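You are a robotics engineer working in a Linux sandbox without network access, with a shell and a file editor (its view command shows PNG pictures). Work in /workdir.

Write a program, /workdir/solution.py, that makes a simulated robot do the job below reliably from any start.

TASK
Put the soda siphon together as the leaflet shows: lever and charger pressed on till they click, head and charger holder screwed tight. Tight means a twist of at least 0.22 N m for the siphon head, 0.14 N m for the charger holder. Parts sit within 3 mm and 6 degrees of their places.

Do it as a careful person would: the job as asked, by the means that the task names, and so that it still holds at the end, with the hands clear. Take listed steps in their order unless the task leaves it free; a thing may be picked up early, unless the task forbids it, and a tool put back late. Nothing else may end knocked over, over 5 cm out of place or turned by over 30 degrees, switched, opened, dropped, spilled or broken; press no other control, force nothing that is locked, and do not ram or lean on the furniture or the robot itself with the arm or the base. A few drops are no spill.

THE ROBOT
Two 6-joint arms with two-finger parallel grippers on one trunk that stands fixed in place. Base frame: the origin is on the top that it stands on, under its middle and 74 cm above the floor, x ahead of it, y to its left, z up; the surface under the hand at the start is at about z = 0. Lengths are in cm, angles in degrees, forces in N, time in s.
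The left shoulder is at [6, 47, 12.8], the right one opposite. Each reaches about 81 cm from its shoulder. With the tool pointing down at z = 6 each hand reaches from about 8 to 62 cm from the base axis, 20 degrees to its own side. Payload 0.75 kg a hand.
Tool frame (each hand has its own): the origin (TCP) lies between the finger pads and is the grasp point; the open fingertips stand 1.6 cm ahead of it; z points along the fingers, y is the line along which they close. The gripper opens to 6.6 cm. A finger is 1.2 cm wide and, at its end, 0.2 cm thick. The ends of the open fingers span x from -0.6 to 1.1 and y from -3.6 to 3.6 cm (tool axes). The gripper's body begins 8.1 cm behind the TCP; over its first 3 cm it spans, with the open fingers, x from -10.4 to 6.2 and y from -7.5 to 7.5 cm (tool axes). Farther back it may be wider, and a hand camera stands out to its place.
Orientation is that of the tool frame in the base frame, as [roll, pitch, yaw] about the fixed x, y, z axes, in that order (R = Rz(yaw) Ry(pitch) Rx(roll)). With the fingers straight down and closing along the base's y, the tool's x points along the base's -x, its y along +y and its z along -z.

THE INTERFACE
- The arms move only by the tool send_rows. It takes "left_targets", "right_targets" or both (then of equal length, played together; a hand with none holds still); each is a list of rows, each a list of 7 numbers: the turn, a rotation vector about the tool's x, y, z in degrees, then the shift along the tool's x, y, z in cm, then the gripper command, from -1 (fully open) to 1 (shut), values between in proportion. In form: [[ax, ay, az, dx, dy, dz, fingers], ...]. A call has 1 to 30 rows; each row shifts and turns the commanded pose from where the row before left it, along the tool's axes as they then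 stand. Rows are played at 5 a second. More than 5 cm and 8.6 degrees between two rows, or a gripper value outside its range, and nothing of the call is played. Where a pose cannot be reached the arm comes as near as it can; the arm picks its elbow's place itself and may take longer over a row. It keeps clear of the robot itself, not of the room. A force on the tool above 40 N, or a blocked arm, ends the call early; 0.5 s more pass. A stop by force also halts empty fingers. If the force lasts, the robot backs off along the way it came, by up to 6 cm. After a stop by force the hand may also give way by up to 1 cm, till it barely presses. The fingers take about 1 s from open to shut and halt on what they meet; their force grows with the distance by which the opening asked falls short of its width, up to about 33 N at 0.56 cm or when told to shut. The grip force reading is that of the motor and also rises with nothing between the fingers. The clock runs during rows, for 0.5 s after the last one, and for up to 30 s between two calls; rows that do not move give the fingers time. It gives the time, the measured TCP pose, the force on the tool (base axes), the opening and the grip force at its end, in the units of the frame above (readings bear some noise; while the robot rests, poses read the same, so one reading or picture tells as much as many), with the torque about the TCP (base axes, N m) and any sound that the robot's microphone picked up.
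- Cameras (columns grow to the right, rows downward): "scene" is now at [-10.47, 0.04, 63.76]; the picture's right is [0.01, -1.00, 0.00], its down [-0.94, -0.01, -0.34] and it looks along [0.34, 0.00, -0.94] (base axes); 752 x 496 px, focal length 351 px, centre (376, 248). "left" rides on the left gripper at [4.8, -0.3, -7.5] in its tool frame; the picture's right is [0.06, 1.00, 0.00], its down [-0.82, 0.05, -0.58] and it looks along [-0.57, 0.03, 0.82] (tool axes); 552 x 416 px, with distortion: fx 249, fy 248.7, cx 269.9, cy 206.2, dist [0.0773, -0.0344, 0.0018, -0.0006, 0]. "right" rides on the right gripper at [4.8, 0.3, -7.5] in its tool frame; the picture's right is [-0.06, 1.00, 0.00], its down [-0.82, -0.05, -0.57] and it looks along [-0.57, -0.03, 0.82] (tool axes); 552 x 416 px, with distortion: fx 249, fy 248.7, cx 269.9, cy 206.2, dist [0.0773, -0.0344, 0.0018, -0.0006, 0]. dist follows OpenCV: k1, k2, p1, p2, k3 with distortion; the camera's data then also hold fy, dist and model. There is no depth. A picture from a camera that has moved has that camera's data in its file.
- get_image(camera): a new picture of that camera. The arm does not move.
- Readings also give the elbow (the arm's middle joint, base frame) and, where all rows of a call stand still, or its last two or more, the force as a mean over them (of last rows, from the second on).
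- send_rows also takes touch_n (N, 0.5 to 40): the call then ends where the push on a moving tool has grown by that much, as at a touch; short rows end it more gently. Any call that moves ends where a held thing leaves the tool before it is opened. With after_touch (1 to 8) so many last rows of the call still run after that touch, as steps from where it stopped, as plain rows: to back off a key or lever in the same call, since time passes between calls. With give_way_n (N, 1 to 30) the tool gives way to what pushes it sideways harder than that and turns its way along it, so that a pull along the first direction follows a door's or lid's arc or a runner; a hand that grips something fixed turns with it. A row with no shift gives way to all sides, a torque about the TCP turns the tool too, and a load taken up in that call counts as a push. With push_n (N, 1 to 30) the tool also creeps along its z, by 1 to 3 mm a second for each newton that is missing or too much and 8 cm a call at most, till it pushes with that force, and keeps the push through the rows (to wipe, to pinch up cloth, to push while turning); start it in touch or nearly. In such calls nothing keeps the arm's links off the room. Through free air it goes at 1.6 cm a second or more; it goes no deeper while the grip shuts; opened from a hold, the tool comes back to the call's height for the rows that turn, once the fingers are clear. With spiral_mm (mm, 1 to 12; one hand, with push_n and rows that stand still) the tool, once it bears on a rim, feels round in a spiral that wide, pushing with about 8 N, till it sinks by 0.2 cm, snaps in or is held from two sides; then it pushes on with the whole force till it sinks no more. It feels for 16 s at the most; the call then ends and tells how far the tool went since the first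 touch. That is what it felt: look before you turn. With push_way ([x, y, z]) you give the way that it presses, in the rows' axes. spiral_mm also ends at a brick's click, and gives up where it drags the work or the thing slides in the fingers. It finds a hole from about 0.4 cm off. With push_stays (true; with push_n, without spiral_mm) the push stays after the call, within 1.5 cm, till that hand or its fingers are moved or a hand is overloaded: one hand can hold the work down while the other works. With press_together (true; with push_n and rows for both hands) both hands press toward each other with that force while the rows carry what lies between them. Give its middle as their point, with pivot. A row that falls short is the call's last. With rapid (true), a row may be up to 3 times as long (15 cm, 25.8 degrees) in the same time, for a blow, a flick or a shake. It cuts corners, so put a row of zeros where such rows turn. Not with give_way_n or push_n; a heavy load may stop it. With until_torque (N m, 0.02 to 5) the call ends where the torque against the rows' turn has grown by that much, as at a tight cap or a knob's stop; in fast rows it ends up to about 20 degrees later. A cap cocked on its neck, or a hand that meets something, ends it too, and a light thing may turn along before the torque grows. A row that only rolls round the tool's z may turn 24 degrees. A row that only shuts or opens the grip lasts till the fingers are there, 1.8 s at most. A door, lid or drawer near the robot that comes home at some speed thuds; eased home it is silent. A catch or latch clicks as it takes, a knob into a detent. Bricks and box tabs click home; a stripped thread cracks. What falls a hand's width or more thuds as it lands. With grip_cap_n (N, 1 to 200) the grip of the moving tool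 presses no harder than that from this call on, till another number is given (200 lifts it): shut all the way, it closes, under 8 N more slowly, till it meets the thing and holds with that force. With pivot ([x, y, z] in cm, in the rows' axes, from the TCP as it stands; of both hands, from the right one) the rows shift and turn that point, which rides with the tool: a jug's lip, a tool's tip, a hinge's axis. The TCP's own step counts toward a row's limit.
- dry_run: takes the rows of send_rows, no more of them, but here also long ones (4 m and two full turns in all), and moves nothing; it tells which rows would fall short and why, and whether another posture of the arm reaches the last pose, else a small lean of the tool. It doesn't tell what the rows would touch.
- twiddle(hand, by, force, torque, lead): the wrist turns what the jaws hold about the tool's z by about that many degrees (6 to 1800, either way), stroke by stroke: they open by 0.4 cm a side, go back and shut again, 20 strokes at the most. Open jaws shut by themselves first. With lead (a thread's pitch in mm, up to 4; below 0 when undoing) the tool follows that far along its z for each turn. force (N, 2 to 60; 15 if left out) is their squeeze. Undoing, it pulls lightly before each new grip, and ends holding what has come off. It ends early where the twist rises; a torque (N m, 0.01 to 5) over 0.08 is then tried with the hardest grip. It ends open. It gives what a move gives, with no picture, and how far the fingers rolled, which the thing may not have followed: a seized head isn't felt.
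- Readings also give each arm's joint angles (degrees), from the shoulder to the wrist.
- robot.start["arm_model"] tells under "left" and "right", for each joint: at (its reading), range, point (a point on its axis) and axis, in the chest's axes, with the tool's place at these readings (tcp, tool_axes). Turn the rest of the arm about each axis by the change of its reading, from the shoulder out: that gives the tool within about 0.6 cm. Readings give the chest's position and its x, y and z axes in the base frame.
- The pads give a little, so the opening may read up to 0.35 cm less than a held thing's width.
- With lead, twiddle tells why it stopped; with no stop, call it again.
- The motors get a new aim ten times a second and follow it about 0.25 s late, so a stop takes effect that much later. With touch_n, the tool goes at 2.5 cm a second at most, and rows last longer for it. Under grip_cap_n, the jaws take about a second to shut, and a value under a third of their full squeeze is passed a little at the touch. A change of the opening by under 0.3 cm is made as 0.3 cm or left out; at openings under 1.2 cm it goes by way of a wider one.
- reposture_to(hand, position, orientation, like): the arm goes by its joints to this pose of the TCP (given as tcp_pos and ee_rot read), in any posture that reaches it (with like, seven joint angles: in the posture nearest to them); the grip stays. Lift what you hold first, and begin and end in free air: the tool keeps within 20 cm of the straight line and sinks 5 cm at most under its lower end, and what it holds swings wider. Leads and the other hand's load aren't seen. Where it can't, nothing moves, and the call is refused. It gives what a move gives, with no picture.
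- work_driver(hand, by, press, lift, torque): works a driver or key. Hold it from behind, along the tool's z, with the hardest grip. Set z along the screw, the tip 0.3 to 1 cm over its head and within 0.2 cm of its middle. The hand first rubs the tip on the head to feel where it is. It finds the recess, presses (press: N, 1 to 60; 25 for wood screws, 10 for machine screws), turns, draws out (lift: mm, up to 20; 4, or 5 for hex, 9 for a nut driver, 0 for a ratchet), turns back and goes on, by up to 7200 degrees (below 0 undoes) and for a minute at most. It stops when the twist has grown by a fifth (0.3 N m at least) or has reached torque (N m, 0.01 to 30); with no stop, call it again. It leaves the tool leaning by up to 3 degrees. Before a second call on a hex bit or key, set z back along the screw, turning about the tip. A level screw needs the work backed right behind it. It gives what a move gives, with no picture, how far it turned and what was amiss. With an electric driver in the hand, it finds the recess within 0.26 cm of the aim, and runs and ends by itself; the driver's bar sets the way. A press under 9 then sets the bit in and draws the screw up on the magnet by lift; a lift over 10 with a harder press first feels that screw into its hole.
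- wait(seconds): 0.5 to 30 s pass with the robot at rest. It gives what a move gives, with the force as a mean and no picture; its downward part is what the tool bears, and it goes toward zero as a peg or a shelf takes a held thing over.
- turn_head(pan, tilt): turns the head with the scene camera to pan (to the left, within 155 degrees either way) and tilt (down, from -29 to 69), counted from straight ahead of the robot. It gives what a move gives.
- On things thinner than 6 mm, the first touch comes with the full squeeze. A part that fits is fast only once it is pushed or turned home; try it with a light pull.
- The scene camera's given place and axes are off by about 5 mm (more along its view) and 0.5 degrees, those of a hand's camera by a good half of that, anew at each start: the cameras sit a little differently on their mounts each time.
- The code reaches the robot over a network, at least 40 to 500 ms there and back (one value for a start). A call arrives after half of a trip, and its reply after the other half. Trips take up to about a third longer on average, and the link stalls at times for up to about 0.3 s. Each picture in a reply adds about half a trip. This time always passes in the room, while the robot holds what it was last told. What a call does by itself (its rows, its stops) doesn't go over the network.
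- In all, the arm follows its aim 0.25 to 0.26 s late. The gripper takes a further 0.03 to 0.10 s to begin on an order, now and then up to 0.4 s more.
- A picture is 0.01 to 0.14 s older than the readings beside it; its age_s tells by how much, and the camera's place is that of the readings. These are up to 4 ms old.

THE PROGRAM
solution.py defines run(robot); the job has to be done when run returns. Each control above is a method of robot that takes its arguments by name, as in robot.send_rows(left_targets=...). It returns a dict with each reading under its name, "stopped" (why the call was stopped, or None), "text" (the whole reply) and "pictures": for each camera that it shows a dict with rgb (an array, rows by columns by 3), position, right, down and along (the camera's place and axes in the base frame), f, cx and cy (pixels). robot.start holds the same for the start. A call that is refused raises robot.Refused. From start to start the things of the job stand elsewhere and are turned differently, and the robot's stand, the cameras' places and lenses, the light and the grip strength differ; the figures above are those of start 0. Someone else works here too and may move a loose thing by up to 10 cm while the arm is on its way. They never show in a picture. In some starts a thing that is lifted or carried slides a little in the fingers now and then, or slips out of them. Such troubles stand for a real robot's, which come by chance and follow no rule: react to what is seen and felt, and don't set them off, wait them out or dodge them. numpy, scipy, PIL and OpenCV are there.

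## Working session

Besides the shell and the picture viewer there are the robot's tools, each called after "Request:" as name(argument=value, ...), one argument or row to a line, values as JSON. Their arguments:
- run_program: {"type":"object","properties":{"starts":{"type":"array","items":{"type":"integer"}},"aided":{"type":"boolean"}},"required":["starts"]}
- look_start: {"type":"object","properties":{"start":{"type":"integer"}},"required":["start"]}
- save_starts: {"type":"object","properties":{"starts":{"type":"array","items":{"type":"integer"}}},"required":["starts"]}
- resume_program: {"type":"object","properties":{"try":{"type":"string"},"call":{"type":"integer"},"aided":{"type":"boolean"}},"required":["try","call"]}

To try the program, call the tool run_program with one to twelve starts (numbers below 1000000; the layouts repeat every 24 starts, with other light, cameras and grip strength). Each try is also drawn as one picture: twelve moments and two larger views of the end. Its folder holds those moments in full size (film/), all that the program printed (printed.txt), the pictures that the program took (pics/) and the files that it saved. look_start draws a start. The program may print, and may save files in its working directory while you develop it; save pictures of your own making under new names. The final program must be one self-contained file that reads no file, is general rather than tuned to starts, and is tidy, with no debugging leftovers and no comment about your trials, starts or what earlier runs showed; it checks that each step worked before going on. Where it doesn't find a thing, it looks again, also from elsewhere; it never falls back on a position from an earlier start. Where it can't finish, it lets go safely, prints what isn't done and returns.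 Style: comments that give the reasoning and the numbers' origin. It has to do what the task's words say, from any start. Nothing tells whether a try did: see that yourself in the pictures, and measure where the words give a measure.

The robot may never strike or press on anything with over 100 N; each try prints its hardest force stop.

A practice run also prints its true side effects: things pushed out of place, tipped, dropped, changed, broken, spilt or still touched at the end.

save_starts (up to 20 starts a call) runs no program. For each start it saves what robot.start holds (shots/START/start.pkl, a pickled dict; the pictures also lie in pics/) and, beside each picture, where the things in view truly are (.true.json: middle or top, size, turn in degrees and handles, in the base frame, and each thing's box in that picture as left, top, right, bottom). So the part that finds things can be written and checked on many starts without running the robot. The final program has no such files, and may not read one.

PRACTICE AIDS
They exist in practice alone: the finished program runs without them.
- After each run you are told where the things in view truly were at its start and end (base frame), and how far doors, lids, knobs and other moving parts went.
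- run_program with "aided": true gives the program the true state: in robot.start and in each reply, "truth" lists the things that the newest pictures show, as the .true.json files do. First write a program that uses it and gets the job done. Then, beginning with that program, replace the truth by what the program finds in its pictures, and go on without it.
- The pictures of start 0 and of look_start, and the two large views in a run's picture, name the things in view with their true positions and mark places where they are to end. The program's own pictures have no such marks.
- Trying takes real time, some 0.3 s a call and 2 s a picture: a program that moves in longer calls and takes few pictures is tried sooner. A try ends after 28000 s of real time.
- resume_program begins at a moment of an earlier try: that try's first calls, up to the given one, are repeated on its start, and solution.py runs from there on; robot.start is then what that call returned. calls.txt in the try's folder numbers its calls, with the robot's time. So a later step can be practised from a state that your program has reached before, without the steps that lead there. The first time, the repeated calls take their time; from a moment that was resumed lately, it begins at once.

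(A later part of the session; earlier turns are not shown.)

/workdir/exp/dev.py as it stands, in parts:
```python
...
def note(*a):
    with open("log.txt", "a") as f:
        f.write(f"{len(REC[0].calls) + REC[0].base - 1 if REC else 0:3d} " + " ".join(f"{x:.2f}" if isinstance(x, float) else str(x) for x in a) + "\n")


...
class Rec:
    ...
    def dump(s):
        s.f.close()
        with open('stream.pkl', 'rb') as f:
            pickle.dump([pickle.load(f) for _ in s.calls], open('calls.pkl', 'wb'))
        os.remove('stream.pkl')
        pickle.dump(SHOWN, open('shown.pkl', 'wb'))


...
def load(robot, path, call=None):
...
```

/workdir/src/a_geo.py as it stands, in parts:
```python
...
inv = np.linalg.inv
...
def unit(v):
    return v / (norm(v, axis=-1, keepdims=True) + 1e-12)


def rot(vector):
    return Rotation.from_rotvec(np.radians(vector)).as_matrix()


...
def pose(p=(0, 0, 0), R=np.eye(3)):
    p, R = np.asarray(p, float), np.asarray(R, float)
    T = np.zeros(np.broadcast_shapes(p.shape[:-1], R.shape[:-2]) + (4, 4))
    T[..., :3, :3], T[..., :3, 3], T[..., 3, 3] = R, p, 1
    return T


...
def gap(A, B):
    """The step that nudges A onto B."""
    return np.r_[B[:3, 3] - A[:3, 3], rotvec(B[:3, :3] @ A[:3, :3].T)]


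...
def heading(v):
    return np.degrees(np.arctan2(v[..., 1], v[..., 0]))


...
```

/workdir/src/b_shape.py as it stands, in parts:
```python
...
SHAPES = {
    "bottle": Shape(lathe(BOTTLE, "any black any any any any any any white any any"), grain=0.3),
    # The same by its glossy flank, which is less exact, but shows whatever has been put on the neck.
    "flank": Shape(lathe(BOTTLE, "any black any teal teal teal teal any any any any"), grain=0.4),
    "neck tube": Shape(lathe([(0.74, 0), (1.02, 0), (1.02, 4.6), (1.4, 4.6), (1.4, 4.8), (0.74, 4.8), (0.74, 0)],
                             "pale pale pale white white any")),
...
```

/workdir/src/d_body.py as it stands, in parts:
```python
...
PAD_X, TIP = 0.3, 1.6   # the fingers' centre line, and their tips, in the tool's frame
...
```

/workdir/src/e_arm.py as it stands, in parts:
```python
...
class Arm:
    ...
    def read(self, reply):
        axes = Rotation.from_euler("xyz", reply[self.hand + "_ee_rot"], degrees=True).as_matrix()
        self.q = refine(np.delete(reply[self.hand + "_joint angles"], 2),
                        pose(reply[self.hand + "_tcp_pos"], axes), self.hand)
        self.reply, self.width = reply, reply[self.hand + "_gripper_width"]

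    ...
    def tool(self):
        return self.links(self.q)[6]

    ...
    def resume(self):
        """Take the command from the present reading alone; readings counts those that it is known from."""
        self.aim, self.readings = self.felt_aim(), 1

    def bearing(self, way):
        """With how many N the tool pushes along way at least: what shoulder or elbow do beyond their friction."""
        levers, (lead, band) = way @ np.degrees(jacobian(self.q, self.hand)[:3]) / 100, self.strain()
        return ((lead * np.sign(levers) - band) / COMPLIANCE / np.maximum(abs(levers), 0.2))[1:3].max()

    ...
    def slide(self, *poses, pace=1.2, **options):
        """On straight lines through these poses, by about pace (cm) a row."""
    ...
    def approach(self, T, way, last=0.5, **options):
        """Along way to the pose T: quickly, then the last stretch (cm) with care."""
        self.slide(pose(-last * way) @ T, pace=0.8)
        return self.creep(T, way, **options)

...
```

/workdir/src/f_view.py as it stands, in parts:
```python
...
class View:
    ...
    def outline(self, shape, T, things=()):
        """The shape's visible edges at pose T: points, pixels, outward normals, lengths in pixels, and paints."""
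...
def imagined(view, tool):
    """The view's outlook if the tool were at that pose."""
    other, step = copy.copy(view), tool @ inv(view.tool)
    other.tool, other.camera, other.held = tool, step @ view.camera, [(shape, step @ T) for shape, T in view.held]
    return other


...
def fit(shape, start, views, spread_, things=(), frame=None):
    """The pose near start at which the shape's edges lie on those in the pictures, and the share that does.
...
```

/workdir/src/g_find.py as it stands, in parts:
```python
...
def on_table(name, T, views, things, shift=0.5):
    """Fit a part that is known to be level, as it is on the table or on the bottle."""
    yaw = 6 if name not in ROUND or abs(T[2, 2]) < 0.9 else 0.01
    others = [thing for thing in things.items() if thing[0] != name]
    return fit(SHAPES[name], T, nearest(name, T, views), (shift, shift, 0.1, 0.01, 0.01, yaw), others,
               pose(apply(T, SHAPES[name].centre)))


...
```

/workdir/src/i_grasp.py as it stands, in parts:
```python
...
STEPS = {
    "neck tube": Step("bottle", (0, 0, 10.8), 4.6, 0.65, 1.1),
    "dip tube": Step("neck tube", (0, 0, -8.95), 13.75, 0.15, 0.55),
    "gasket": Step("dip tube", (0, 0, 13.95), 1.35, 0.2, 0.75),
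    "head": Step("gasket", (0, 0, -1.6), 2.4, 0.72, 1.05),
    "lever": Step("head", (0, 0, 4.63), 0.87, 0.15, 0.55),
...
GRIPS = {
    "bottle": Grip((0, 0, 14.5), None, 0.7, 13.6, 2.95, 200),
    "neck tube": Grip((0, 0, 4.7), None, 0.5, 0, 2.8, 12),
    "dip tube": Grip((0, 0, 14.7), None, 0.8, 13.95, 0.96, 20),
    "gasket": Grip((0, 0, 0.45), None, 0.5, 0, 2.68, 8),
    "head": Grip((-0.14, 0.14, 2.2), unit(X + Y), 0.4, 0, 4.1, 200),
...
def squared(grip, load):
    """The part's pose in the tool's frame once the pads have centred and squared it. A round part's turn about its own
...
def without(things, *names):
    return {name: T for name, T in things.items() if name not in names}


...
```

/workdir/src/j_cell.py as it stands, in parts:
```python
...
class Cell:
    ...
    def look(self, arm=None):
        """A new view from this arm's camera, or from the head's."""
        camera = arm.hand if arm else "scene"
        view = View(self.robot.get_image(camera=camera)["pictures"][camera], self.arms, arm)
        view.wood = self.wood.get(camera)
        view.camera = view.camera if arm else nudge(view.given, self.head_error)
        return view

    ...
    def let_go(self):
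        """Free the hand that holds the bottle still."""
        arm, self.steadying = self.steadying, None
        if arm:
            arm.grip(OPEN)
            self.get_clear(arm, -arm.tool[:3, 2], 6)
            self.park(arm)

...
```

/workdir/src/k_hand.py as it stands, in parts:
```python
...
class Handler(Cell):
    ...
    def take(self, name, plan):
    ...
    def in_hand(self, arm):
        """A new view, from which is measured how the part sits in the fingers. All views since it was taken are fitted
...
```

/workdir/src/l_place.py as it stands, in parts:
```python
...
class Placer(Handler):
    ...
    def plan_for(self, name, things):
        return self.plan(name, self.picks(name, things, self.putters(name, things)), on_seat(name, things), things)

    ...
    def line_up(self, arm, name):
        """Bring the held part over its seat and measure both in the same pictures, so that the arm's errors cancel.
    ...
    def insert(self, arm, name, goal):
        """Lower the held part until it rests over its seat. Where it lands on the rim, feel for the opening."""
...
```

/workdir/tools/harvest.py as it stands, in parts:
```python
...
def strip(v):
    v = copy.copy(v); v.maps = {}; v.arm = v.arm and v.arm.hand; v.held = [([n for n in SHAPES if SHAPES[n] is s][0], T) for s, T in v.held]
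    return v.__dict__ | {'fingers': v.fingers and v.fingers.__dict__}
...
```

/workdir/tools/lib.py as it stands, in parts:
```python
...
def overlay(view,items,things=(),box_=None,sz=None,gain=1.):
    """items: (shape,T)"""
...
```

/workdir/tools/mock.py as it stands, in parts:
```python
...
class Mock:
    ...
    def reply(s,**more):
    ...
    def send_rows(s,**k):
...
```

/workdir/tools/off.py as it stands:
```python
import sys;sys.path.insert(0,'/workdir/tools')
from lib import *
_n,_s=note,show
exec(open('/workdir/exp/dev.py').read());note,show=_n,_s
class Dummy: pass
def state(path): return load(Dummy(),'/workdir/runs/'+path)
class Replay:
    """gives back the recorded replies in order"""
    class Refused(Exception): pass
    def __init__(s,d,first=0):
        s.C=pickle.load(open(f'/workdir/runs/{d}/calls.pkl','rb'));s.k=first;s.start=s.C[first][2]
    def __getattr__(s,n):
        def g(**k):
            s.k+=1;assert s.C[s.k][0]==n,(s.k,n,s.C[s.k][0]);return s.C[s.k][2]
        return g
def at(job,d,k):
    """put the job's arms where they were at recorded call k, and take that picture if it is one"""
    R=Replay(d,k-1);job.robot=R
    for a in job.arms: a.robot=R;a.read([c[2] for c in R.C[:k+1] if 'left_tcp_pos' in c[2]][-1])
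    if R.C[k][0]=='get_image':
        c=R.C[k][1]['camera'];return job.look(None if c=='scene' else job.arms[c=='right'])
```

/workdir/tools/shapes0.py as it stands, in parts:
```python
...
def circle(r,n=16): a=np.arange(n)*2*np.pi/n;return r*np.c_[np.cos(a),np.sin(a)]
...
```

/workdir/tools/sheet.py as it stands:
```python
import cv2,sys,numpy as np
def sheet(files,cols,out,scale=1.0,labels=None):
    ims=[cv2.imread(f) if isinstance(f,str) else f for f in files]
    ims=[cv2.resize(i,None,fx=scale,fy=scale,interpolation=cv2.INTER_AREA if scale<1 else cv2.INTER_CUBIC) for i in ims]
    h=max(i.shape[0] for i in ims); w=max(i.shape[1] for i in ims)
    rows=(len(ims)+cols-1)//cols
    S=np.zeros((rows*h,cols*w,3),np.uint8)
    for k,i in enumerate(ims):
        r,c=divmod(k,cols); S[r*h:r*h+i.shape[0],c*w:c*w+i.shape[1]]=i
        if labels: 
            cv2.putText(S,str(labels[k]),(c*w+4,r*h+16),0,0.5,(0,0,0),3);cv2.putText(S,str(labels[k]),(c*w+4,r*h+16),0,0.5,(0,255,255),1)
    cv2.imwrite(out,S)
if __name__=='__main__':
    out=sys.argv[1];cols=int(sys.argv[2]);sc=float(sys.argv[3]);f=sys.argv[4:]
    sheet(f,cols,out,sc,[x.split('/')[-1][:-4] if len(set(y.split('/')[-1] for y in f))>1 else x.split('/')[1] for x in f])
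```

```bash
cd /workdir; export OMP_NUM_THREADS=1 OPENBLAS_NUM_THREADS=1; cat tools/pp.py; python3 tools/pp.py 0.9 3 039_start50:128,130,132,134,147,154
```

```text
"""usage: pp.py scale cols run:call[,call|a-b] ... -> view/p.png"""
import sys,pickle
sys.path.insert(0,'/workdir/tools')
from sheet import sheet
ims,labs=[],[]
for a in sys.argv[3:]:
    d,ks=a.split(':');base=int(d.split('@')[1]) if '@' in d else 0;d=d.split('@')[0];C=pickle.load(open(f'/workdir/runs/{d}/calls.pkl','rb'))
    for r in ks.split(','):
        for k in range(int(r.split('-')[0]),int(r.split('-')[-1])+1):
            if C[k-base][0]=='get_image':
                import cv2
                ims.append(cv2.resize(list(C[k-base][2]['pictures'].values())[0]['rgb'][...,::-1].copy(),(552,416)));labs.append(f'{d[-2:]}:{k}')
sheet(ims,int(sys.argv[2]),'/workdir/view/p.png',float(sys.argv[1]),labs)
```

View /workdir/view/p.png

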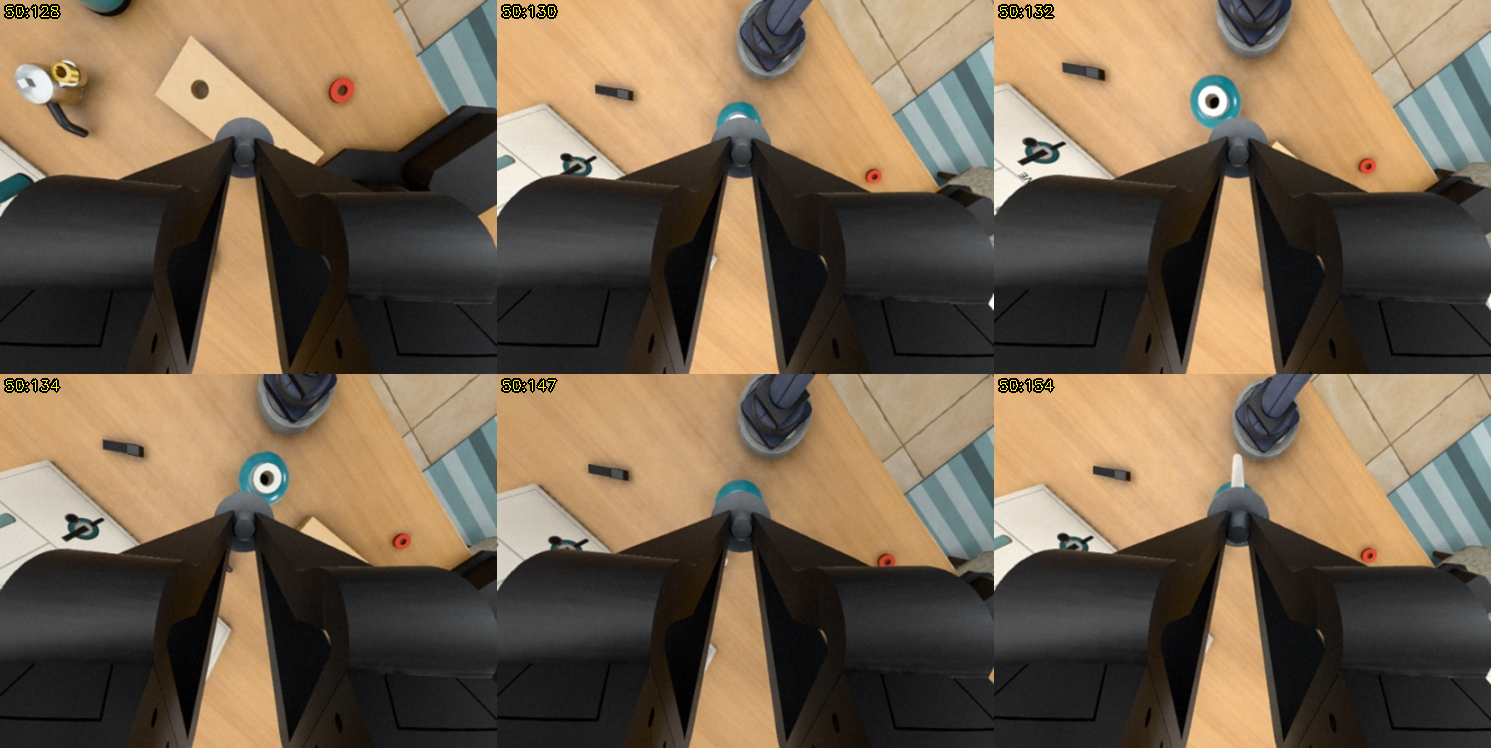

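```bash
cd /workdir; for s in 28 48 50 62 63 59; do echo "== $s"; awk '/STEP place lever/{f=1} /STEP press lever/{f=0} f' runs/039_start$s/log.txt | grep -v "creep\|review\|SAVE\|TEXT" | sed 's/  */ /g; s/\[ /[/g; s/ \]/]/g; s/\b0\.\([0-9]\)/.\1/g' | cut -c1-130 | awk '/lowered/{l=$0; next} {if(l) print l; l=""; print}' | head -19 | grep -v "sighted lever\|STEP\|grip"; done; cat tools/lib.py tools/t_flank2.py
```

```text
== 28
366 relay lever 9.82 [10.88 -5.25 0.]
366 take lever 2.82 right [89. 11.11 107.52 -2.32 53.87 -6.9] [-.13 -0. -.99] (0, 3.8, .6880000000000002)
378 in hand lever .72 .72 .70 [-.08 -.06 .02 -.06 .38 -0.] [-0. -.01 0. -.12 -0. .09]
380 in hand lever .74 .68 .68 [.01 -0. -.01 .01 .13 -.03] [.01 -0. -.01 .05 .2 -.02]
391 take lever 2.37 left [84.49 42.36 55.15 -.01 84.08 28.49] [.05 0. -1.] (0, 0, .8)
404 in hand lever .66 .66 .66 [-.22 -.06 -.02 -.28 1.51 -.12] [.02 -.02 -.05 -.02 .39 -.33]
407 in hand lever .66 .62 .64 [-0. -0. 0. -.04 -.02 -.1] [-.04 0. .09 .14 -.65 -.04]
407 vantages [[.0, 2.5, .0], [.0, -2.5, 2.5]] [391.53 337.75]
== 48
381 relay lever 8.32 [23.85 -2.4 0.]
381 take lever 1.39 right [115.47 14.17 104.95 -16.41 53.8 -120.49] [.26 0. -.97] (0, 0, .8)
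396 in hand lever .73 .73 .73 [-.17 .02 -.14 .11 .73 -.13] [.08 .03 -.18 .1 1.85 .49]
399 in hand lever .75 .73 .73 [.06 .03 -.14 -0. 1.59 .33] [.03 .01 -.06 .03 .49 .09]
412 take lever 2.25 left [71.76 36.07 66.06 -1.82 76.76 -107.65] [.05 -0. -1.] (0, 0, .8)
423 in hand lever .64 .64 .65 [.14 .07 -.09 -.28 .67 -.51] [.03 .01 -.08 .03 .55 .03]
425 in hand lever .66 .65 .65 [.01 0. -.03 .01 .22 -.01] [.04 0. -.09 .13 .62 .03]
425 vantages [[-2.5, 5.0, 2.5], [.0, -2.5, .0]] [252.87 395.77]
== 50
440 take lever 2.49 left [75.88 40.86 59.62 -8.49 68.26 26.65] [-.26 -0. -.97] (0, 0, .8)
453 in hand lever .63 .63 .63 [.05 .06 -.09 -.25 .3 -.22] [0. 0. -.01 -.13 .06 -.01]
455 in hand lever .54 .55 .55 [.04 0. .07 -.04 2.76 .02] [.01 0. -.01 -.07 .28 -.03]
455 vantages [[.0, 2.5, .0], [.0, -2.5, .0]] [392.08 393.25]
457 in hand lever .60 .61 .59 [.01 -0. -.02 -.04 .28 -.08] [0. 0. -.01 -.04 .13 -.05]
459 in hand lever .59 .52 .52 [0. 0. -0. .04 .06 .01] [.01 0. -.01 -.06 .04 .07]
460 sighted head .85 [.05 .07 .02 -0. -0. -2.78]
491 lowered lever [.06 -.13 0.] .19 [.03 -.12 .19 .02 -0. -.16]
492 in hand lever .58 .52 .52 [0. -0. -0. .05 .02 -.02] [.01 -0. -.02 .08 .1 -.05]
496 seated lever .70 [-.03 -.08 .14 1.15 -1.23 -.16]
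== 62
390 take lever 2.36 right [69.78 -22.91 144.03 .69 58.48 -88.42] [0. -0. -1.] (0, 0, .8)
402 in hand lever .67 .67 .67 [.08 -0. -.04 -.16 3.09 .84] [.01 -0. .01 .02 .55 .09]
404 in hand lever .64 .58 .59 [-.01 -0. .01 .04 .02 .04] [-.01 -0. .01 .09 .19 -.02]
404 vantages [[2.5, 5.0, .0], [2.5, -2.5, .0]] [284.88 350.48]
406 in hand lever .65 .65 .65 [-.01 -0. .01 .02 .03 .01] [-.01 -.01 .01 .02 -.06 .05]
408 in hand lever .62 .49 .48 [-0. -0. -0. .08 -0. .02] [-0. -.01 -0. .21 -.03 .08]
409 sighted head .74 [-.07 -.01 -.02 0. -0. -3.46]
485 lowered lever [.19 .17 0.] .09 [.13 .12 .09 .5 -.08 .05]
486 in hand lever .55 .53 .58 [-.01 -.01 .01 .08 -.01 .02] [.01 -.01 -0. .25 .4 -.37]
490 seated lever .71 [0. -.1 .01 -.7 1.82 .52]
== 63
366 take lever 3.90 left [82.7 -4.59 129.34 -11.19 39.45 31.4] [-.26 0. -.97] (0, 0, .8)
379 in hand lever .64 .64 .64 [-.05 .04 -.09 -.17 .56 -.1] [.01 0. -.01 -.03 .09 .03]
382 in hand lever .64 .60 .43 [-.01 0. .02 -.04 -.12 .06] [.18 -0. .08 .12 20.1 -.03]
382 vantages [[.0, 2.5, .0], [.0, -2.5, .0]] [395.68 398.88]
384 in hand lever .60 .47 .45 [0. 0. -0. -.01 .01 -.01] [-.11 -.02 -.02 .22 -16.05 1.28]
386 in hand lever .61 .59 .57 [-0. 0. 0. -.02 -.03 -0.] [-.01 -0. .01 -.02 -.22 .02]
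387 sighted head .75 [-.05 .06 .02 0. -0. -2.76]
399 lowered lever [-.13 -.06 0.] .13 [-.15 -.09 .13 -.39 .01 -.14]
400 in hand lever .49 .38 .48 [-.07 0. .07 .19 -4.52 .12] [.06 0. -.07 -.16 4.49 -.03]
404 seated lever .71 [0. .01 .15 2.34 -5.26 .04]
== 59
362 take lever 3.86 left [71.5 51.94 38.46 -6.71 83.8 -111.39] [.26 0. -.97] (0, 0, .8)
374 STALL [70.29 55.16 41.95 -6.69 76.57 -111.78]
376 STALL [70.21 52.56 40.93 -6.68 78.16 -112.21]
377 in hand lever .68 .69 .64 [-.08 .05 -.03 .05 .16 -.78] [-.22 -.02 .34 -.13 -3.11 -.29]
379 in hand lever .70 .69 .71 [.11 .02 -.17 -.11 1.39 .35] [.22 .01 -.51 .86 5.08 .62]
379 vantages [[2.5, 2.5, .0], [2.5, -2.5, .0]] [367.13 358.48]
381 in hand lever .65 .60 .60 [-.34 -.05 .35 .24 -1.68 -.46] [0. -.01 -.02 .24 -.56 .07]
383 in hand lever .66 .66 .65 [-.02 0. .03 -.15 -.23 .02] [-.02 -0. .03 -.08 -.25 .03]
384 sighted head .84 [.12 -.08 -.07 -0. 0. .25]
391 lowered lever [0. 0. 0.] .44 [.02 .05 .44 -.44 .25 -.15]
392 in hand lever .66 .62 .64 [.03 0. -.05 .2 .43 .26] [.01 0. -.02 -.03 .16 -.05]
396 seated lever .00 [.08 .03 .07 -.22 .52 .33]
396 SETBACK the lever is not seen on its seat
407 retrace .25 [-.06 -.03 -.13]
import sys,pickle,json,glob,time,os
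_R='/workdir/'
for _f in sorted(glob.glob(_R+'src/*.py')): exec(compile(open(_f).read(),_f,'exec'))
def note(*a):pass
def show(*a,**k):pass
sys.path.insert(0,_R+'tools')
from sheet import sheet
np.set_printoptions(precision=2,suppress=True,linewidth=200)
def overlay(view,items,things=(),box_=None,sz=None,gain=1.):
    """items: (shape,T)"""
    O=[view.outline(s,T,things) for s,T in items]
    H,W=view.rgb.shape[:2];A=np.array([[1.,0,0],[0,1,0]]);size=(W,H)
    if sz:
        u=np.concatenate([view.project(apply(T,s.mid[::7])) for s,T in items]);lo=np.clip(u.min(0),0,[W,H]);hi=np.clip(u.max(0),0,[W,H]);c=(lo+hi)/2;k=sz/((hi-lo).max()*1.15+24)
        A=np.array([[k,0,sz/2-k*c[0]],[0,k,sz/2-k*c[1]]]);size=(sz,sz)
    im=cv2.warpAffine(view.rgb[...,::-1],A,size,flags=cv2.INTER_CUBIC);im=(255*(im/255)**(1/gain)).astype(np.uint8)
    for P,u,n,l,p in O:
        if not len(u): continue
        off,sure=view.edges(u,n,p,1.5)
        for q,g in zip(u@A[:,:2].T+A[:,2],sure*ramp(abs(off),1.6,.6)): cv2.circle(im,tuple((q*16).astype(int)),14,(0,255,0) if g>.4 else (255,0,255),-1,cv2.LINE_AA,4)
    return im
import sys;sys.path.insert(0,'/workdir/tools')
from off import *
ims=[];labs=[]
def views_of(d,tag,ks):
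    job=state(f'{d}/state_{tag}.pkl');R=Replay(d);job.robot=R;V=[]
    for k in ks:
        if R.C[k][0]!='get_image': continue
        R.k=k-1
        for a in job.arms: a.read([c[2] for c in R.C[:k+1] if 'left_tcp_pos' in c[2]][-1])
        c=R.C[k][1]['camera'];V.append(job.look(None if c=='scene' else job.arms[c=='right']))
    return job,V
if __name__=='__main__':
  for d,tag,ks in [('037_start28','8_0',range(227,238)),('037_start28','8_0',range(289,299)),('037_start28','8_0',range(238,289))]+[(f'037_start{s}','11_0',range(2,57)) for s in range(24,34)]:
    job,V=views_of(d,tag,ks);B=job.things['bottle'];t=time.time()
    loose=without(job.things,'bottle',*job.fitted)
    for T in search('bottle',RESTS['bottle'][0],V,loose)[:2]:
        T2,sh=on_table('flank',T,V,loose,.8)
        print(d,len(V),'search',gap(B,T)[:2],'fit',gap(B,T2)[:3],'%.2f'%sh,'%.1fs'%(time.time()-t))
        v=min(V,key=lambda v:norm(v.eye-T2[:3,3])+100*(v.sees(apply(T2,HULL['bottle'])).mean()<.5));ims.append(overlay(v,[(SHAPES['flank'],T2)],sz=220));labs.append(d[-2:])
  sheet(ims,8,'/workdir/view/p.png',1,labs)
```

```bash
cd /workdir; export OMP_NUM_THREADS=1 OPENBLAS_NUM_THREADS=1; cat > tools/t_lever.py <<'EOF'
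import sys;sys.path.insert(0,'/workdir/tools')
from off import *
import re
def cases(runs=('037','039'),name='lever'):
    for d in sorted(sum([glob.glob(f'/workdir/runs/{r}_start*') for r in runs],[])):
        d=os.path.basename(d);L=[l for l in open(f'/workdir/runs/{d}/log.txt') if l[:3].strip().isdigit()]
        k=[i for i,l in enumerate(L) if f'lowered {name}' in l]
        if not k: continue
        i0=max(i for i in range(k[0]) if 'STEP place' in L[i]);tag=L[i0-1].split()[-1]
        i1=min(i for i in range(k[0],len(L)) if 'STEP' in L[i] or 'SETBACK' in L[i])
        seg=L[i0:i1];g=max(i for i,l in enumerate(seg) if f'grip {name}' in l) if any(f'grip {name}' in l for l in seg) else None
        if g is None: continue
        t=[l for l in seg if f'take {name}' in l][-1]
        yield d,tag,t.split()[4+(' ' in name)],int(seg[g].split()[0]),[int(l.split()[0]) for l in seg[:g] if f'sighted {name}' in l][-3:],[int(l.split()[0]) for l in seg[g:] if 'in hand' in l],seg[g:]
def views(d,tag,ks):
    job=state(f'{d}/state_{tag}.pkl');R=Replay(d);job.robot=R;V=[]
    for k in ks:
        R.k=k-1
        for a in job.arms: a.read([c[2] for c in R.C[:k+1] if 'left_tcp_pos' in c[2]][-1])
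        c=R.C[k][1]['camera'];V.append(job.look(None if c=='scene' else job.arms[c=='right']))
    return job,V,R
if __name__=='__main__':
  out=[]
  for d,tag,hand,g,pre,ks,seg in cases():
    job,V,R=views(d,tag,[pre[0],pre[-1]]+ks)
    arm=job.arms[hand=='right'];arm.read(R.C[g][2]);tg=arm.tool
    low=[l for l in seg if 'lowered' in l];arm.read(R.C[int(low[-1].split()[0])][2]);tl=arm.tool
    for v in V: v.arm=None;v.fingers_=v.fingers
    out.append((d,hand,job.things,V,tg,tl,low))
    print(d,hand,len(V),len(low))
  for o in out:
    for v in o[3]: v.arm=True
  pickle.dump(out,open('/workdir/view/lever.pkl','wb'))
EOF
python3 tools/t_lever.py; ls -la view/lever.pkl
```

```text
037_start25 left 6 1
037_start26 left 5 7
037_start27 left 6 1
037_start29 right 5 7
037_start31 left 6 3
037_start32 left 6 5
037_start33 left 6 7
039_start28 left 7 7
039_start30 right 7 1
039_start48 left 7 8
039_start50 left 7 6
039_start58 left 7 2
039_start59 left 7 1
039_start60 right 7 1
039_start61 left 7 1
039_start62 right 7 13
039_start63 left 7 2
-rw-r--r-- 1 agent agent 77136563 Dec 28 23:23 view/lever.pkl
```

```bash
cd /workdir; export OMP_NUM_THREADS=1 OPENBLAS_NUM_THREADS=1; cat > tools/t_lever2.py <<'EOF'
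import sys;sys.path.insert(0,'/workdir/tools')
from lib import *
D=pickle.load(open('/workdir/view/lever.pkl','rb'))
f=lambda a:' '.join('%5.2f'%x for x in a).replace('0.','.').replace('  ',' ')
ims=[];labs=[]
for d,hand,things,V,tg,tl,low in D[7:]:
    L0=on_table('lever',things['lever'],V[:2],things)[0];load=squared(GRIPS['lever'],inv(tg)@L0)
    frame0=pose((PAD_X,0,TIP-.8))
    print(d,hand,len(low),'load',f(load[:3,3]),f(load[:3,2]))
    others=list(without(things,'head','lever').items())
    up=[v for v in V[2:] if v.tool[2,3]>18]
    for v in up: v.held=[(SHAPES['lever'],v.tool@load)]
    H,sh=on_table('head',things['head'],up[:3],without(things,'lever'),.25)
    for v in V[2:]:
        held,v.held=v.held,[];fr=v.tool@frame0
        T,s=fit(SHAPES['lever'],v.tool@load,[v],(0.15,0.1,0.02,.3,.5,1.5),frame=fr);v.held=held
        line='   lever '+f(gap(inv(fr)@v.tool@load,inv(fr)@T)[[0,1,2,5]])+' s%.2f'%s
        if v.tool[2,3]>18:
            Hk,s=fit(SHAPES['head'],H,[v],(.2,.2,.01,.01,.01,4),others);ax=rot(heading(v.tool[:3,1])*Z)@rot(90*Z)
            line+=' | head '+f(ax.T[:2]@gap(H,Hk)[:3])+' yaw %.1f s%.2f n%d'%(gap(H,Hk)[5],s,v.outline(SHAPES['head'],H,others)[3].sum())
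        print(line)
    if d[-2:] in('28','48','50','62'):
        for v in up[:4]:
            held,v.held=v.held,[];im=overlay(v,[(SHAPES['lever'],v.tool@load)],sz=None);v.held=held
            ims.append(overlay(v,[(SHAPES['head'],H)],others,sz=330));labs.append(d[-2:])
sheet(ims,4,'/workdir/view/p.png',1,labs)
EOF
python3 tools/t_lever2.py
```

```text
039_start28 left 7 load  .30 -.00 1.69  .05 .00 -1.00
   lever  .17 -.08 -.01 -.16 s0.53
   lever  .01 -.08 .00 -.30 s0.47 | head  .00 .03 yaw -0.0 s0.89 n484
   lever  .17 -.05 -.01 .23 s0.44 | head  .00 -.01 yaw 0.0 s0.86 n516
   lever -.19 -.09 .01 -.33 s0.53 | head -.01 -.02 yaw -0.0 s0.87 n466
   lever -.19 -.08 .02 -.15 s0.55 | head -.01 .02 yaw -0.2 s0.86 n371
039_start30 right 1 load  .14 -.00 1.73  .13 .00 -.99
   lever  .09 .06 .01 -.33 s0.79
   lever  .09 .06 .01 -.32 s0.80 | head  .03 .01 yaw -0.3 s0.76 n258
   lever  .08 .06 .01 -.30 s0.60 | head  .01 .00 yaw 0.0 s0.78 n387
   lever  .08 .05 .01 -.16 s0.73 | head -.02 -.01 yaw -0.0 s0.82 n497
   lever  .08 .05 .01 -.18 s0.76 | head -.03 .00 yaw 0.0 s0.74 n270
039_start48 left 8 load  .31 .00 1.79  .05 -.00 -1.00
   lever  .17 .07 -.00 -.46 s0.62
   lever  .17 .06 -.00 -.50 s0.62 | head  .01 -.01 yaw -0.0 s0.86 n533
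   lever  .17 .06 -.00 -.57 s0.60 | head  .00 .03 yaw -0.2 s0.87 n451
   lever  .17 .06 -.00 -.45 s0.62 | head -.02 -.01 yaw 0.1 s0.82 n556
   lever  .18 .07 -.00 -.17 s0.61 | head -.03 .01 yaw -0.1 s0.77 n451
039_start50 left 6 load  .66 -.00 1.83 -.26 .00 -.97
   lever -.09 .06 -.01 -.23 s0.63
   lever -.05 .06 .01 -.21 s0.51 | head -.01 -.00 yaw 0.0 s0.85 n479
   lever -.05 .05 .00 -.24 s0.55 | head  .00 .01 yaw 0.0 s0.83 n516
   lever -.04 .06 .00 -.10 s0.44 | head  .00 -.01 yaw -0.0 s0.84 n523
   lever -.04 .06 .00 -.23 s0.44 | head  .01 -.04 yaw -0.2 s0.79 n411
039_start58 left 2 load  .42 -.00 1.65  .00 .00 -1.00
   lever -.01 -.13 -.00 .08 s0.76
   lever -.03 -.13 .01 .06 s0.69 | head -.01 .00 yaw -0.1 s0.82 n281
   lever -.03 -.15 .01 .26 s0.61 | head  .00 .00 yaw 0.1 s0.80 n518
   lever -.03 -.14 .01 .20 s0.62 | head -.00 -.01 yaw -0.1 s0.79 n436
   lever -.01 -.14 .01 .09 s0.71 | head -.11 -.05 yaw -0.4 s0.68 n250
039_start59 left 1 load  .06 -.00 2.01  .26 .00 -.97
   lever  .01 .05 -.00 -.84 s0.67
   lever -.12 .05 .01 -.57 s0.64 | head -.03 .03 yaw -0.1 s0.78 n368
   lever -.13 .05 -.00 -.57 s0.61 | head  .01 -.00 yaw -0.2 s0.84 n537
   lever -.12 .05 .01 -.51 s0.63 | head -.00 -.01 yaw 0.1 s0.89 n524
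   lever -.11 .05 .01 -.54 s0.63 | head -.05 .02 yaw 0.0 s0.72 n349
039_start60 right 1 load  .28 -.00 1.74 -.00 .00 -1.00
   lever -.03 .00 -.00 .39 s0.69
   lever -.03 -.00 -.00 .35 s0.65 | head -.00 -.01 yaw 0.0 s0.82 n494
   lever -.03 -.00 -.00 .30 s0.60 | head  .02 .02 yaw -0.1 s0.83 n510
   lever -.03 .01 -.00 .29 s0.41 | head -.02 -.01 yaw 0.1 s0.80 n497
   lever -.02 -.00 -.00 .15 s0.50 | head -.01 .01 yaw 0.0 s0.81 n385
039_start61 left 1 load  .30 .00 1.84 -.26 -.00 -.97
   lever  .19 -.10 -.05 .42 s0.72
   lever  .18 -.11 -.04 .43 s0.69 | head -.04 -.00 yaw 0.1 s0.74 n287
   lever  .18 -.11 -.04 .44 s0.70 | head -.02 .01 yaw 0.1 s0.71 n582
   lever  .18 -.11 -.04 .46 s0.68 | head  .01 -.01 yaw -0.1 s0.68 n596
   lever  .18 -.10 -.04 .25 s0.64 | head  .02 -.03 yaw -0.3 s0.71 n208
039_start62 right 13 load  .24 .00 1.74 -.00 -.00 -1.00
   lever  .05 -.01 -.02 .86 s0.61
   lever  .02 -.01 -.01 .93 s0.53 | head  .01 -.02 yaw -0.1 s0.80 n303
   lever  .02 -.01 -.01 .76 s0.63 | head -.01 .01 yaw -0.0 s0.72 n454
   lever  .02 .01 -.01 .40 s0.41 | head  .00 .00 yaw -0.1 s0.68 n481
   lever  .02 -.01 -.01 .36 s0.51 | head  .02 -.01 yaw 0.0 s0.72 n240
039_start63 left 2 load  .54 .00 1.92 -.27 -.00 -.96
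   lever -.13 .04 -.00 -.07 s0.64
   lever -.14 .04 -.01 .16 s0.60 | head  .01 -.00 yaw -0.1 s0.72 n488
   lever  .12 .05 -.00 -.38 s0.19 | head -.01 .01 yaw -0.1 s0.73 n526
   lever -.14 .04 -.01 .01 s0.58 | head -.01 -.01 yaw 0.1 s0.79 n538
   lever -.15 .05 -.01 .02 s0.47 | head -.03 .02 yaw -0.1 s0.72 n398
```

View /workdir/view/p.png

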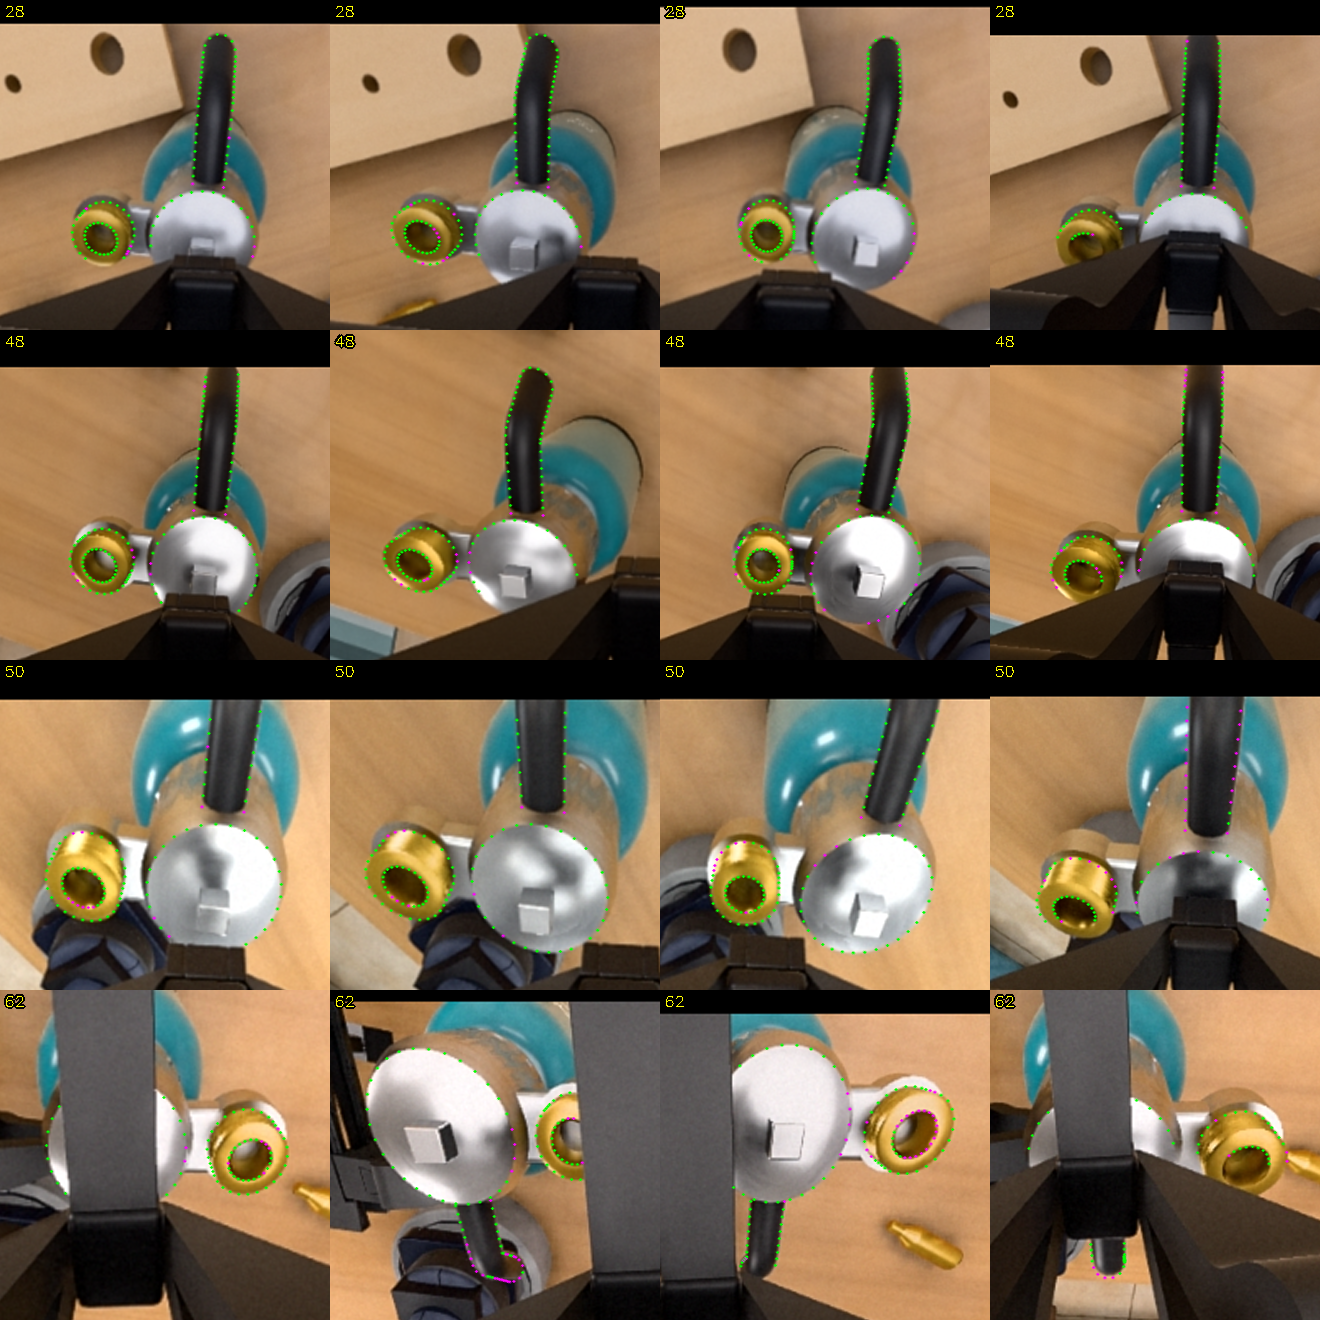

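```bash
cd /workdir; export OMP_NUM_THREADS=1 OPENBLAS_NUM_THREADS=1; cat > tools/t_lever3.py <<'EOF'
import sys;sys.path.insert(0,'/workdir/tools')
from t_lever import *
import matplotlib;matplotlib.use('Agg')
EOF
python3 -c "import matplotlib" 2>&1; cat > tools/t_lever3.py <<'EOF'
import sys;sys.path.insert(0,'/workdir/tools')
from t_lever import *
D={o[0]:o for o in pickle.load(open('/workdir/view/lever.pkl','rb'))}
ims=[];labs=[];out=[]
for d,tag,hand,g,pre,ks,seg in cases():
    _,hand,things,V,tg,tl,low=D[d]
    job=state(f'{d}/state_{tag}.pkl');R=Replay(d);arm=job.arms[hand=='right']
    L0=on_table('lever',things['lever'],V[:2],things)[0];load=squared(GRIPS['lever'],inv(tg)@L0)
    up=[v for v in V[2:] if v.tool[2,3]>18]
    for v in up: v.held=[(SHAPES['lever'],v.tool@load)]
    H,sh=on_table('head',things['head'],up[:3],without(things,'lever'),.25)
    for v in V: v.held=[]
    fr=V[2].tool@pose((PAD_X,0,TIP-.8));vs=[imagined(v,V[2].tool) for v in V[2:-1]]
    T,s=fit(SHAPES['lever'],V[2].tool@load,vs,(0.1,0.1,0.005,.1,.2,1),frame=fr);l2=inv(V[2].tool)@T
    seat=H@pose(STEPS['lever'].seat);pts=[]
    for l in low:
        arm.read(R.C[int(l.split()[0])][2]);ax=rot(heading(arm.tool[:3,1])*Z)@rot(-90*Z)
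        e=gap(seat,arm.tool@l2);e0=gap(seat,arm.tool@load);pts.append([*(ax.T@e[:3]),*(ax.T@e[3:]),*(ax.T@e0[:3])])
    pts=np.array(pts);out.append((d,pts,load,l2))
    im=np.full((260,260,3),255,np.uint8);cv2.line(im,(130,0),(130,260),(200,)*3);cv2.line(im,(0,130),(260,130),(200,)*3);cv2.rectangle(im,(100,100),(160,160),(200,)*3)
    for k,p in enumerate(pts):
        c=(int(130+300*p[0]),int(130-300*p[1]));cv2.circle(im,c,4,(0,160,0) if k==len(pts)-1 else (0,0,255),-1);cv2.putText(im,'%.2f'%p[2],(c[0]+4,c[1]-3),0,.33,(0,0,0))
    ims.append(im);labs.append(d[1:3]+d[-2:]+' h%+d'%np.sign(load[0,1]))
    print(d,'last',pts[-1][:6],'by grasp',pts[-1][6:],'handle',np.sign(load[0,1]),'lean %.0f'%np.degrees(np.arctan2(-load[0,2],-load[2,2])))
sheet(ims,6,'/workdir/view/p.png',1,labs);pickle.dump(out,open('/workdir/view/lever3.pkl','wb'))
EOF
python3 tools/t_lever3.py
```

```text
Traceback (most recent call last):
  File "<string>", line 1, in <module>
    import matplotlib
ModuleNotFoundError: No module named 'matplotlib'
037_start25 last [ 0.06 -0.01  0.09 -0.07 -1.1   0.03] by grasp [0.02 0.02 0.09] handle -1.0 lean -0
037_start26 last [-0.41  0.    0.9   1.64  0.22  0.49] by grasp [-0.37  0.1   0.91] handle -1.0 lean 15
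037_start27 last [ 0.01 -0.02  0.09 -0.15 -0.94 -0.23] by grasp [0.09 0.08 0.1 ] handle -1.0 lean 7
037_start29 last [-0.76 -0.03  1.37 -0.46 20.15 -0.59] by grasp [-0.88 -0.01  1.43] handle -1.0 lean -8
037_start31 last [-0.08 -0.02  0.04 -0.29 -0.65  0.22] by grasp [ 0.14 -0.03  0.1 ] handle -1.0 lean 15
037_start32 last [ 0.   -0.13  0.23 -0.21 -0.94 -0.39] by grasp [ 0.04 -0.05  0.22] handle 1.0 lean -15
037_start33 last [-0.21 -0.02  0.17  0.11 -2.12  0.22] by grasp [-0.08  0.07  0.19] handle 1.0 lean 8
039_start28 last [-0.32 -0.16  0.31  0.66 -1.18  0.59] by grasp [-0.14 -0.04  0.31] handle -1.0 lean -3
039_start30 last [-0.04  0.01  0.38  0.41 -4.39  0.36] by grasp [ 0.04 -0.05  0.38] handle 1.0 lean -8
039_start48 last [-0.05  0.11 -0.03  0.12 -1.11 -0.09] by grasp [ 0.12  0.05 -0.03] handle -1.0 lean -3
039_start50 last [ 0.12  0.1   0.18 -0.25 -3.33 -0.3 ] by grasp [0.08 0.04 0.16] handle -1.0 lean 15
039_start58 last [ 0.1  -0.01  0.22 -0.65 -0.9  -0.47] by grasp [0.08 0.13 0.22] handle 1.0 lean -0
039_start59 last [-0.22  0.06  0.66 -0.41 -0.24 -0.4 ] by grasp [-0.2   0.    0.65] handle -1.0 lean -15
039_start60 last [ 0.07  0.02  0.06 -0.67 -1.18 -0.08] by grasp [0.03 0.02 0.06] handle -1.0 lean 0
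039_start61 last [-0.16 -0.05  0.16 -0.05 -3.56 -0.14] by grasp [0.02 0.06 0.21] handle 1.0 lean 15
039_start62 last [-0.1  -0.1   0.1  -0.53 -2.46  0.23] by grasp [-0.08 -0.09  0.1 ] handle 1.0 lean 0
039_start63 last [ 0.23  0.04  0.07  0.16 -0.4  -0.25] by grasp [ 0.09 -0.01  0.03] handle -1.0 lean 15
```

View /workdir/view/p.png

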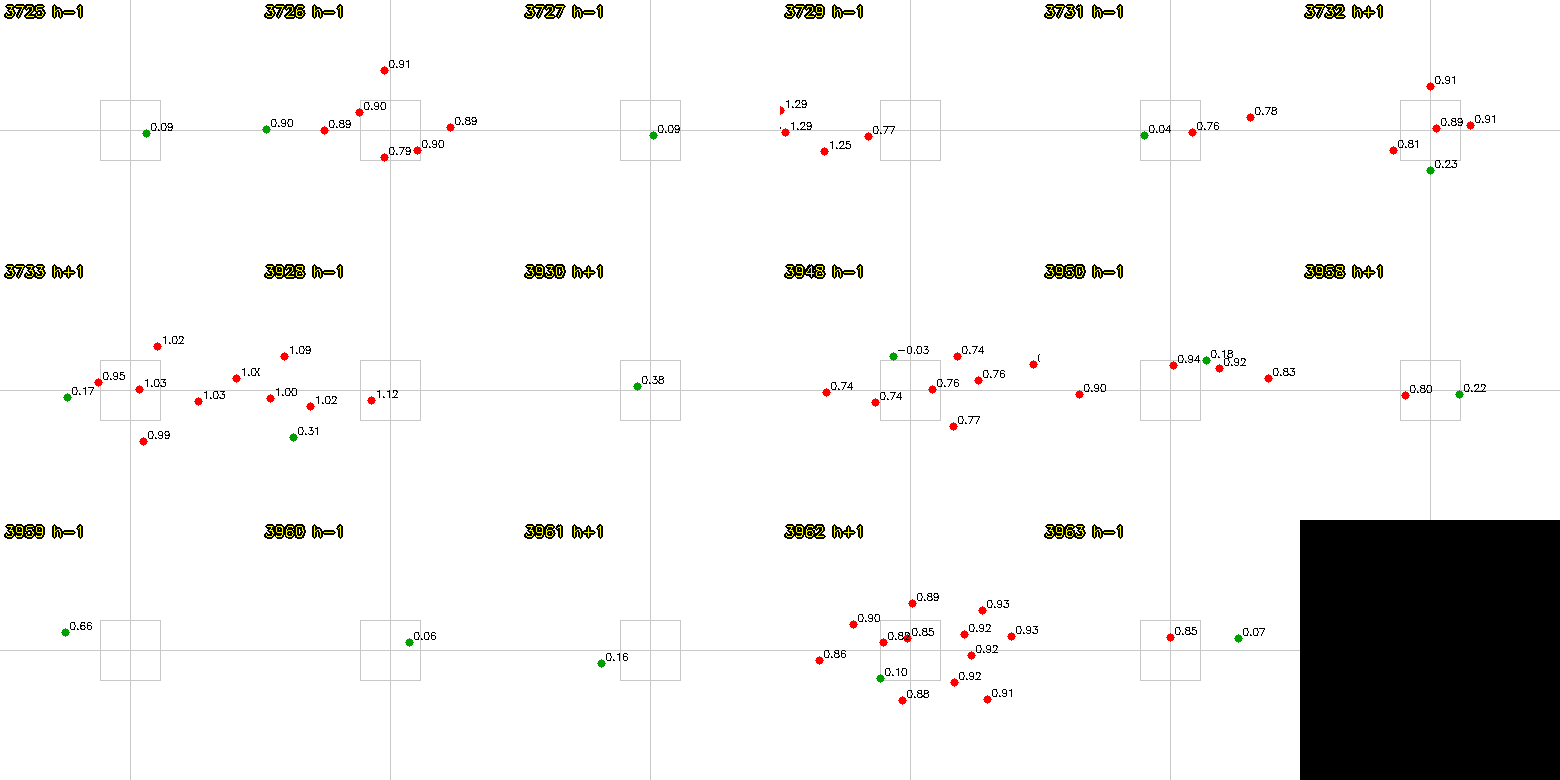

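```bash
cd /workdir; grep -n "STEP place lever" -B1 runs/039_start62/log.txt runs/039_start48/log.txt; cat tools/build.sh; ls exp | tr '\n' ' '; cat > exp/m_sp.py <<'EOF'


def main(robot):
    job = load(robot, "/workdir/runs/039_start62/state_6_0.pkl")
    plan = job.plan_for("lever", job.things)
    if job.steadying and plan.cost > 6:
        job.let_go(); plan = job.plan_for("lever", job.things)
    note("steadying", bool(job.steadying))
    arm = job.take("lever", plan)
    goal = job.line_up(arm, "lever")
    side = unit(arm.tool[:3, 1] * (1, 1, 0)); ax = np.array([np.cross(side, Z), side, Z])
    for off, n, mm in [((0, 0), 5, 4), ((0.15, 0.15), 5, 5), ((-0.3, 0.1), 5, 5), ((0.1, -0.3), 5, 8), ((0.3, 0), 3, 6), ((-0.1, 0.25), 8, 6), ((0, 0), 5, 4)]:
        shift = np.array(off) @ ax[:2]
        arm.slide(pose(2.3 * Z + shift) @ goal @ inv(arm.load[1]))
        arm.approach(pose(0.15 * Z + shift) @ goal @ inv(arm.load[1]), -Z, 1.1)
        e = gap(goal, arm.tool @ arm.load[1]); t0 = arm.reply["time"]
        note("landed", off, ax @ e[:3], e[3:], arm.bearing(-Z))
        if e[2] > 0.55:
            r = robot.send_rows(**{arm.hand + "_targets": [[0] * 6 + [1]] * 3}, push_n=n, spiral_mm=mm, push_way=(-arm.tool[2, :3]).tolist())
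            arm.read(r); arm.other.read(r); arm.resume()
            e = gap(goal, arm.tool @ arm.load[1])
            note("spiral", n, mm, ax @ e[:3], e[3:], arm.bearing(-Z), r["time"] - t0, r["stopped"], r.get("heard"))
            job.in_hand(arm)
            if r.get("heard"): break
EOF
tools/build.sh exp/dev.py exp/m_sp.py
```

```text
runs/039_start62/log.txt-342-390 SAVE 6_0
runs/039_start62/log.txt:343:390 STEP place lever 762.30
--
runs/039_start48/log.txt-330-377 SAVE 6_0
runs/039_start48/log.txt:331:377 STEP place lever 827.80
--
runs/039_start48/log.txt-357-412 SAVE 6_1
runs/039_start48/log.txt:358:412 STEP place lever 914.30
#!/bin/bash
# usage: build.sh [extra files]
cd /workdir; cat src/*.py "$@" > solution.py; python3 -m py_compile solution.py && wc -l solution.py
arm0.py b2.py base.py dev.py h.py k1.py m1.py m2.py m3.py m4.py m5.py m6.py m7.py m8.py rec.py survey.py 2255 solution.py
```

```bash
cd /workdir; sed -n '389,391p' runs/039_start62/calls.txt | cut -c1-150; ls runs | tail -3
```

```text
389 762.3 s send_rows
390 762.3 s get_image
391 769.1 s send_rows
039_start61
039_start62
039_start63
```

Request:
resume_program(
  try="039_start62",
  call=390,
)

```text
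start 62: the program ran to its end; ended at 953 s after 76 calls; force stops 0; side effects: siphon bottle is still touched; siphon lever is still touched; picture: runs/040_start62/film.png
truly, at the start (base frame, cm): soda siphon bottle middle [6.8, -11.9, 7.7], turned 108.0 degrees; neck tube middle [11.6, 26.6, 2.4], turned 96.0 degrees; dip tube middle [21.5, 11.8, 8.2], turned -94.0 degrees; gasket middle [1.8, 19.2, 0.4], turned 145.0 degrees; siphon head middle [24.9, -9.8, 2.8], turned 17.0 degrees; siphon lever middle [15.2, -29.6, 0.9], turned -113.0 degrees; soda charger middle [4.3, -20.9, 0.9], turned 71.0 degrees; charger holder middle [22.4, -19.8, 1.4], turned -3.0 degrees; leaflet middle [43.9, -11.7, 13.3], turned -90.0 degrees
truly, at the end (base frame, cm): soda siphon bottle middle [13.3, -4.6, 7.7], turned 100.0 degrees; siphon head middle [11.8, -6.2, 17.0], turned -76.0 degrees; siphon lever middle [15.5, -4.7, 20.6], turned -84.0 degrees; soda charger middle [4.3, -20.9, 0.9], turned 71.0 degrees; charger holder middle [22.4, -19.8, 1.4], turned -3.0 degrees; drying block middle [21.5, 11.8, 1.5], turned -94.0 degrees; leaflet middle [43.9, -11.7, 13.3], turned -90.0 degrees
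```

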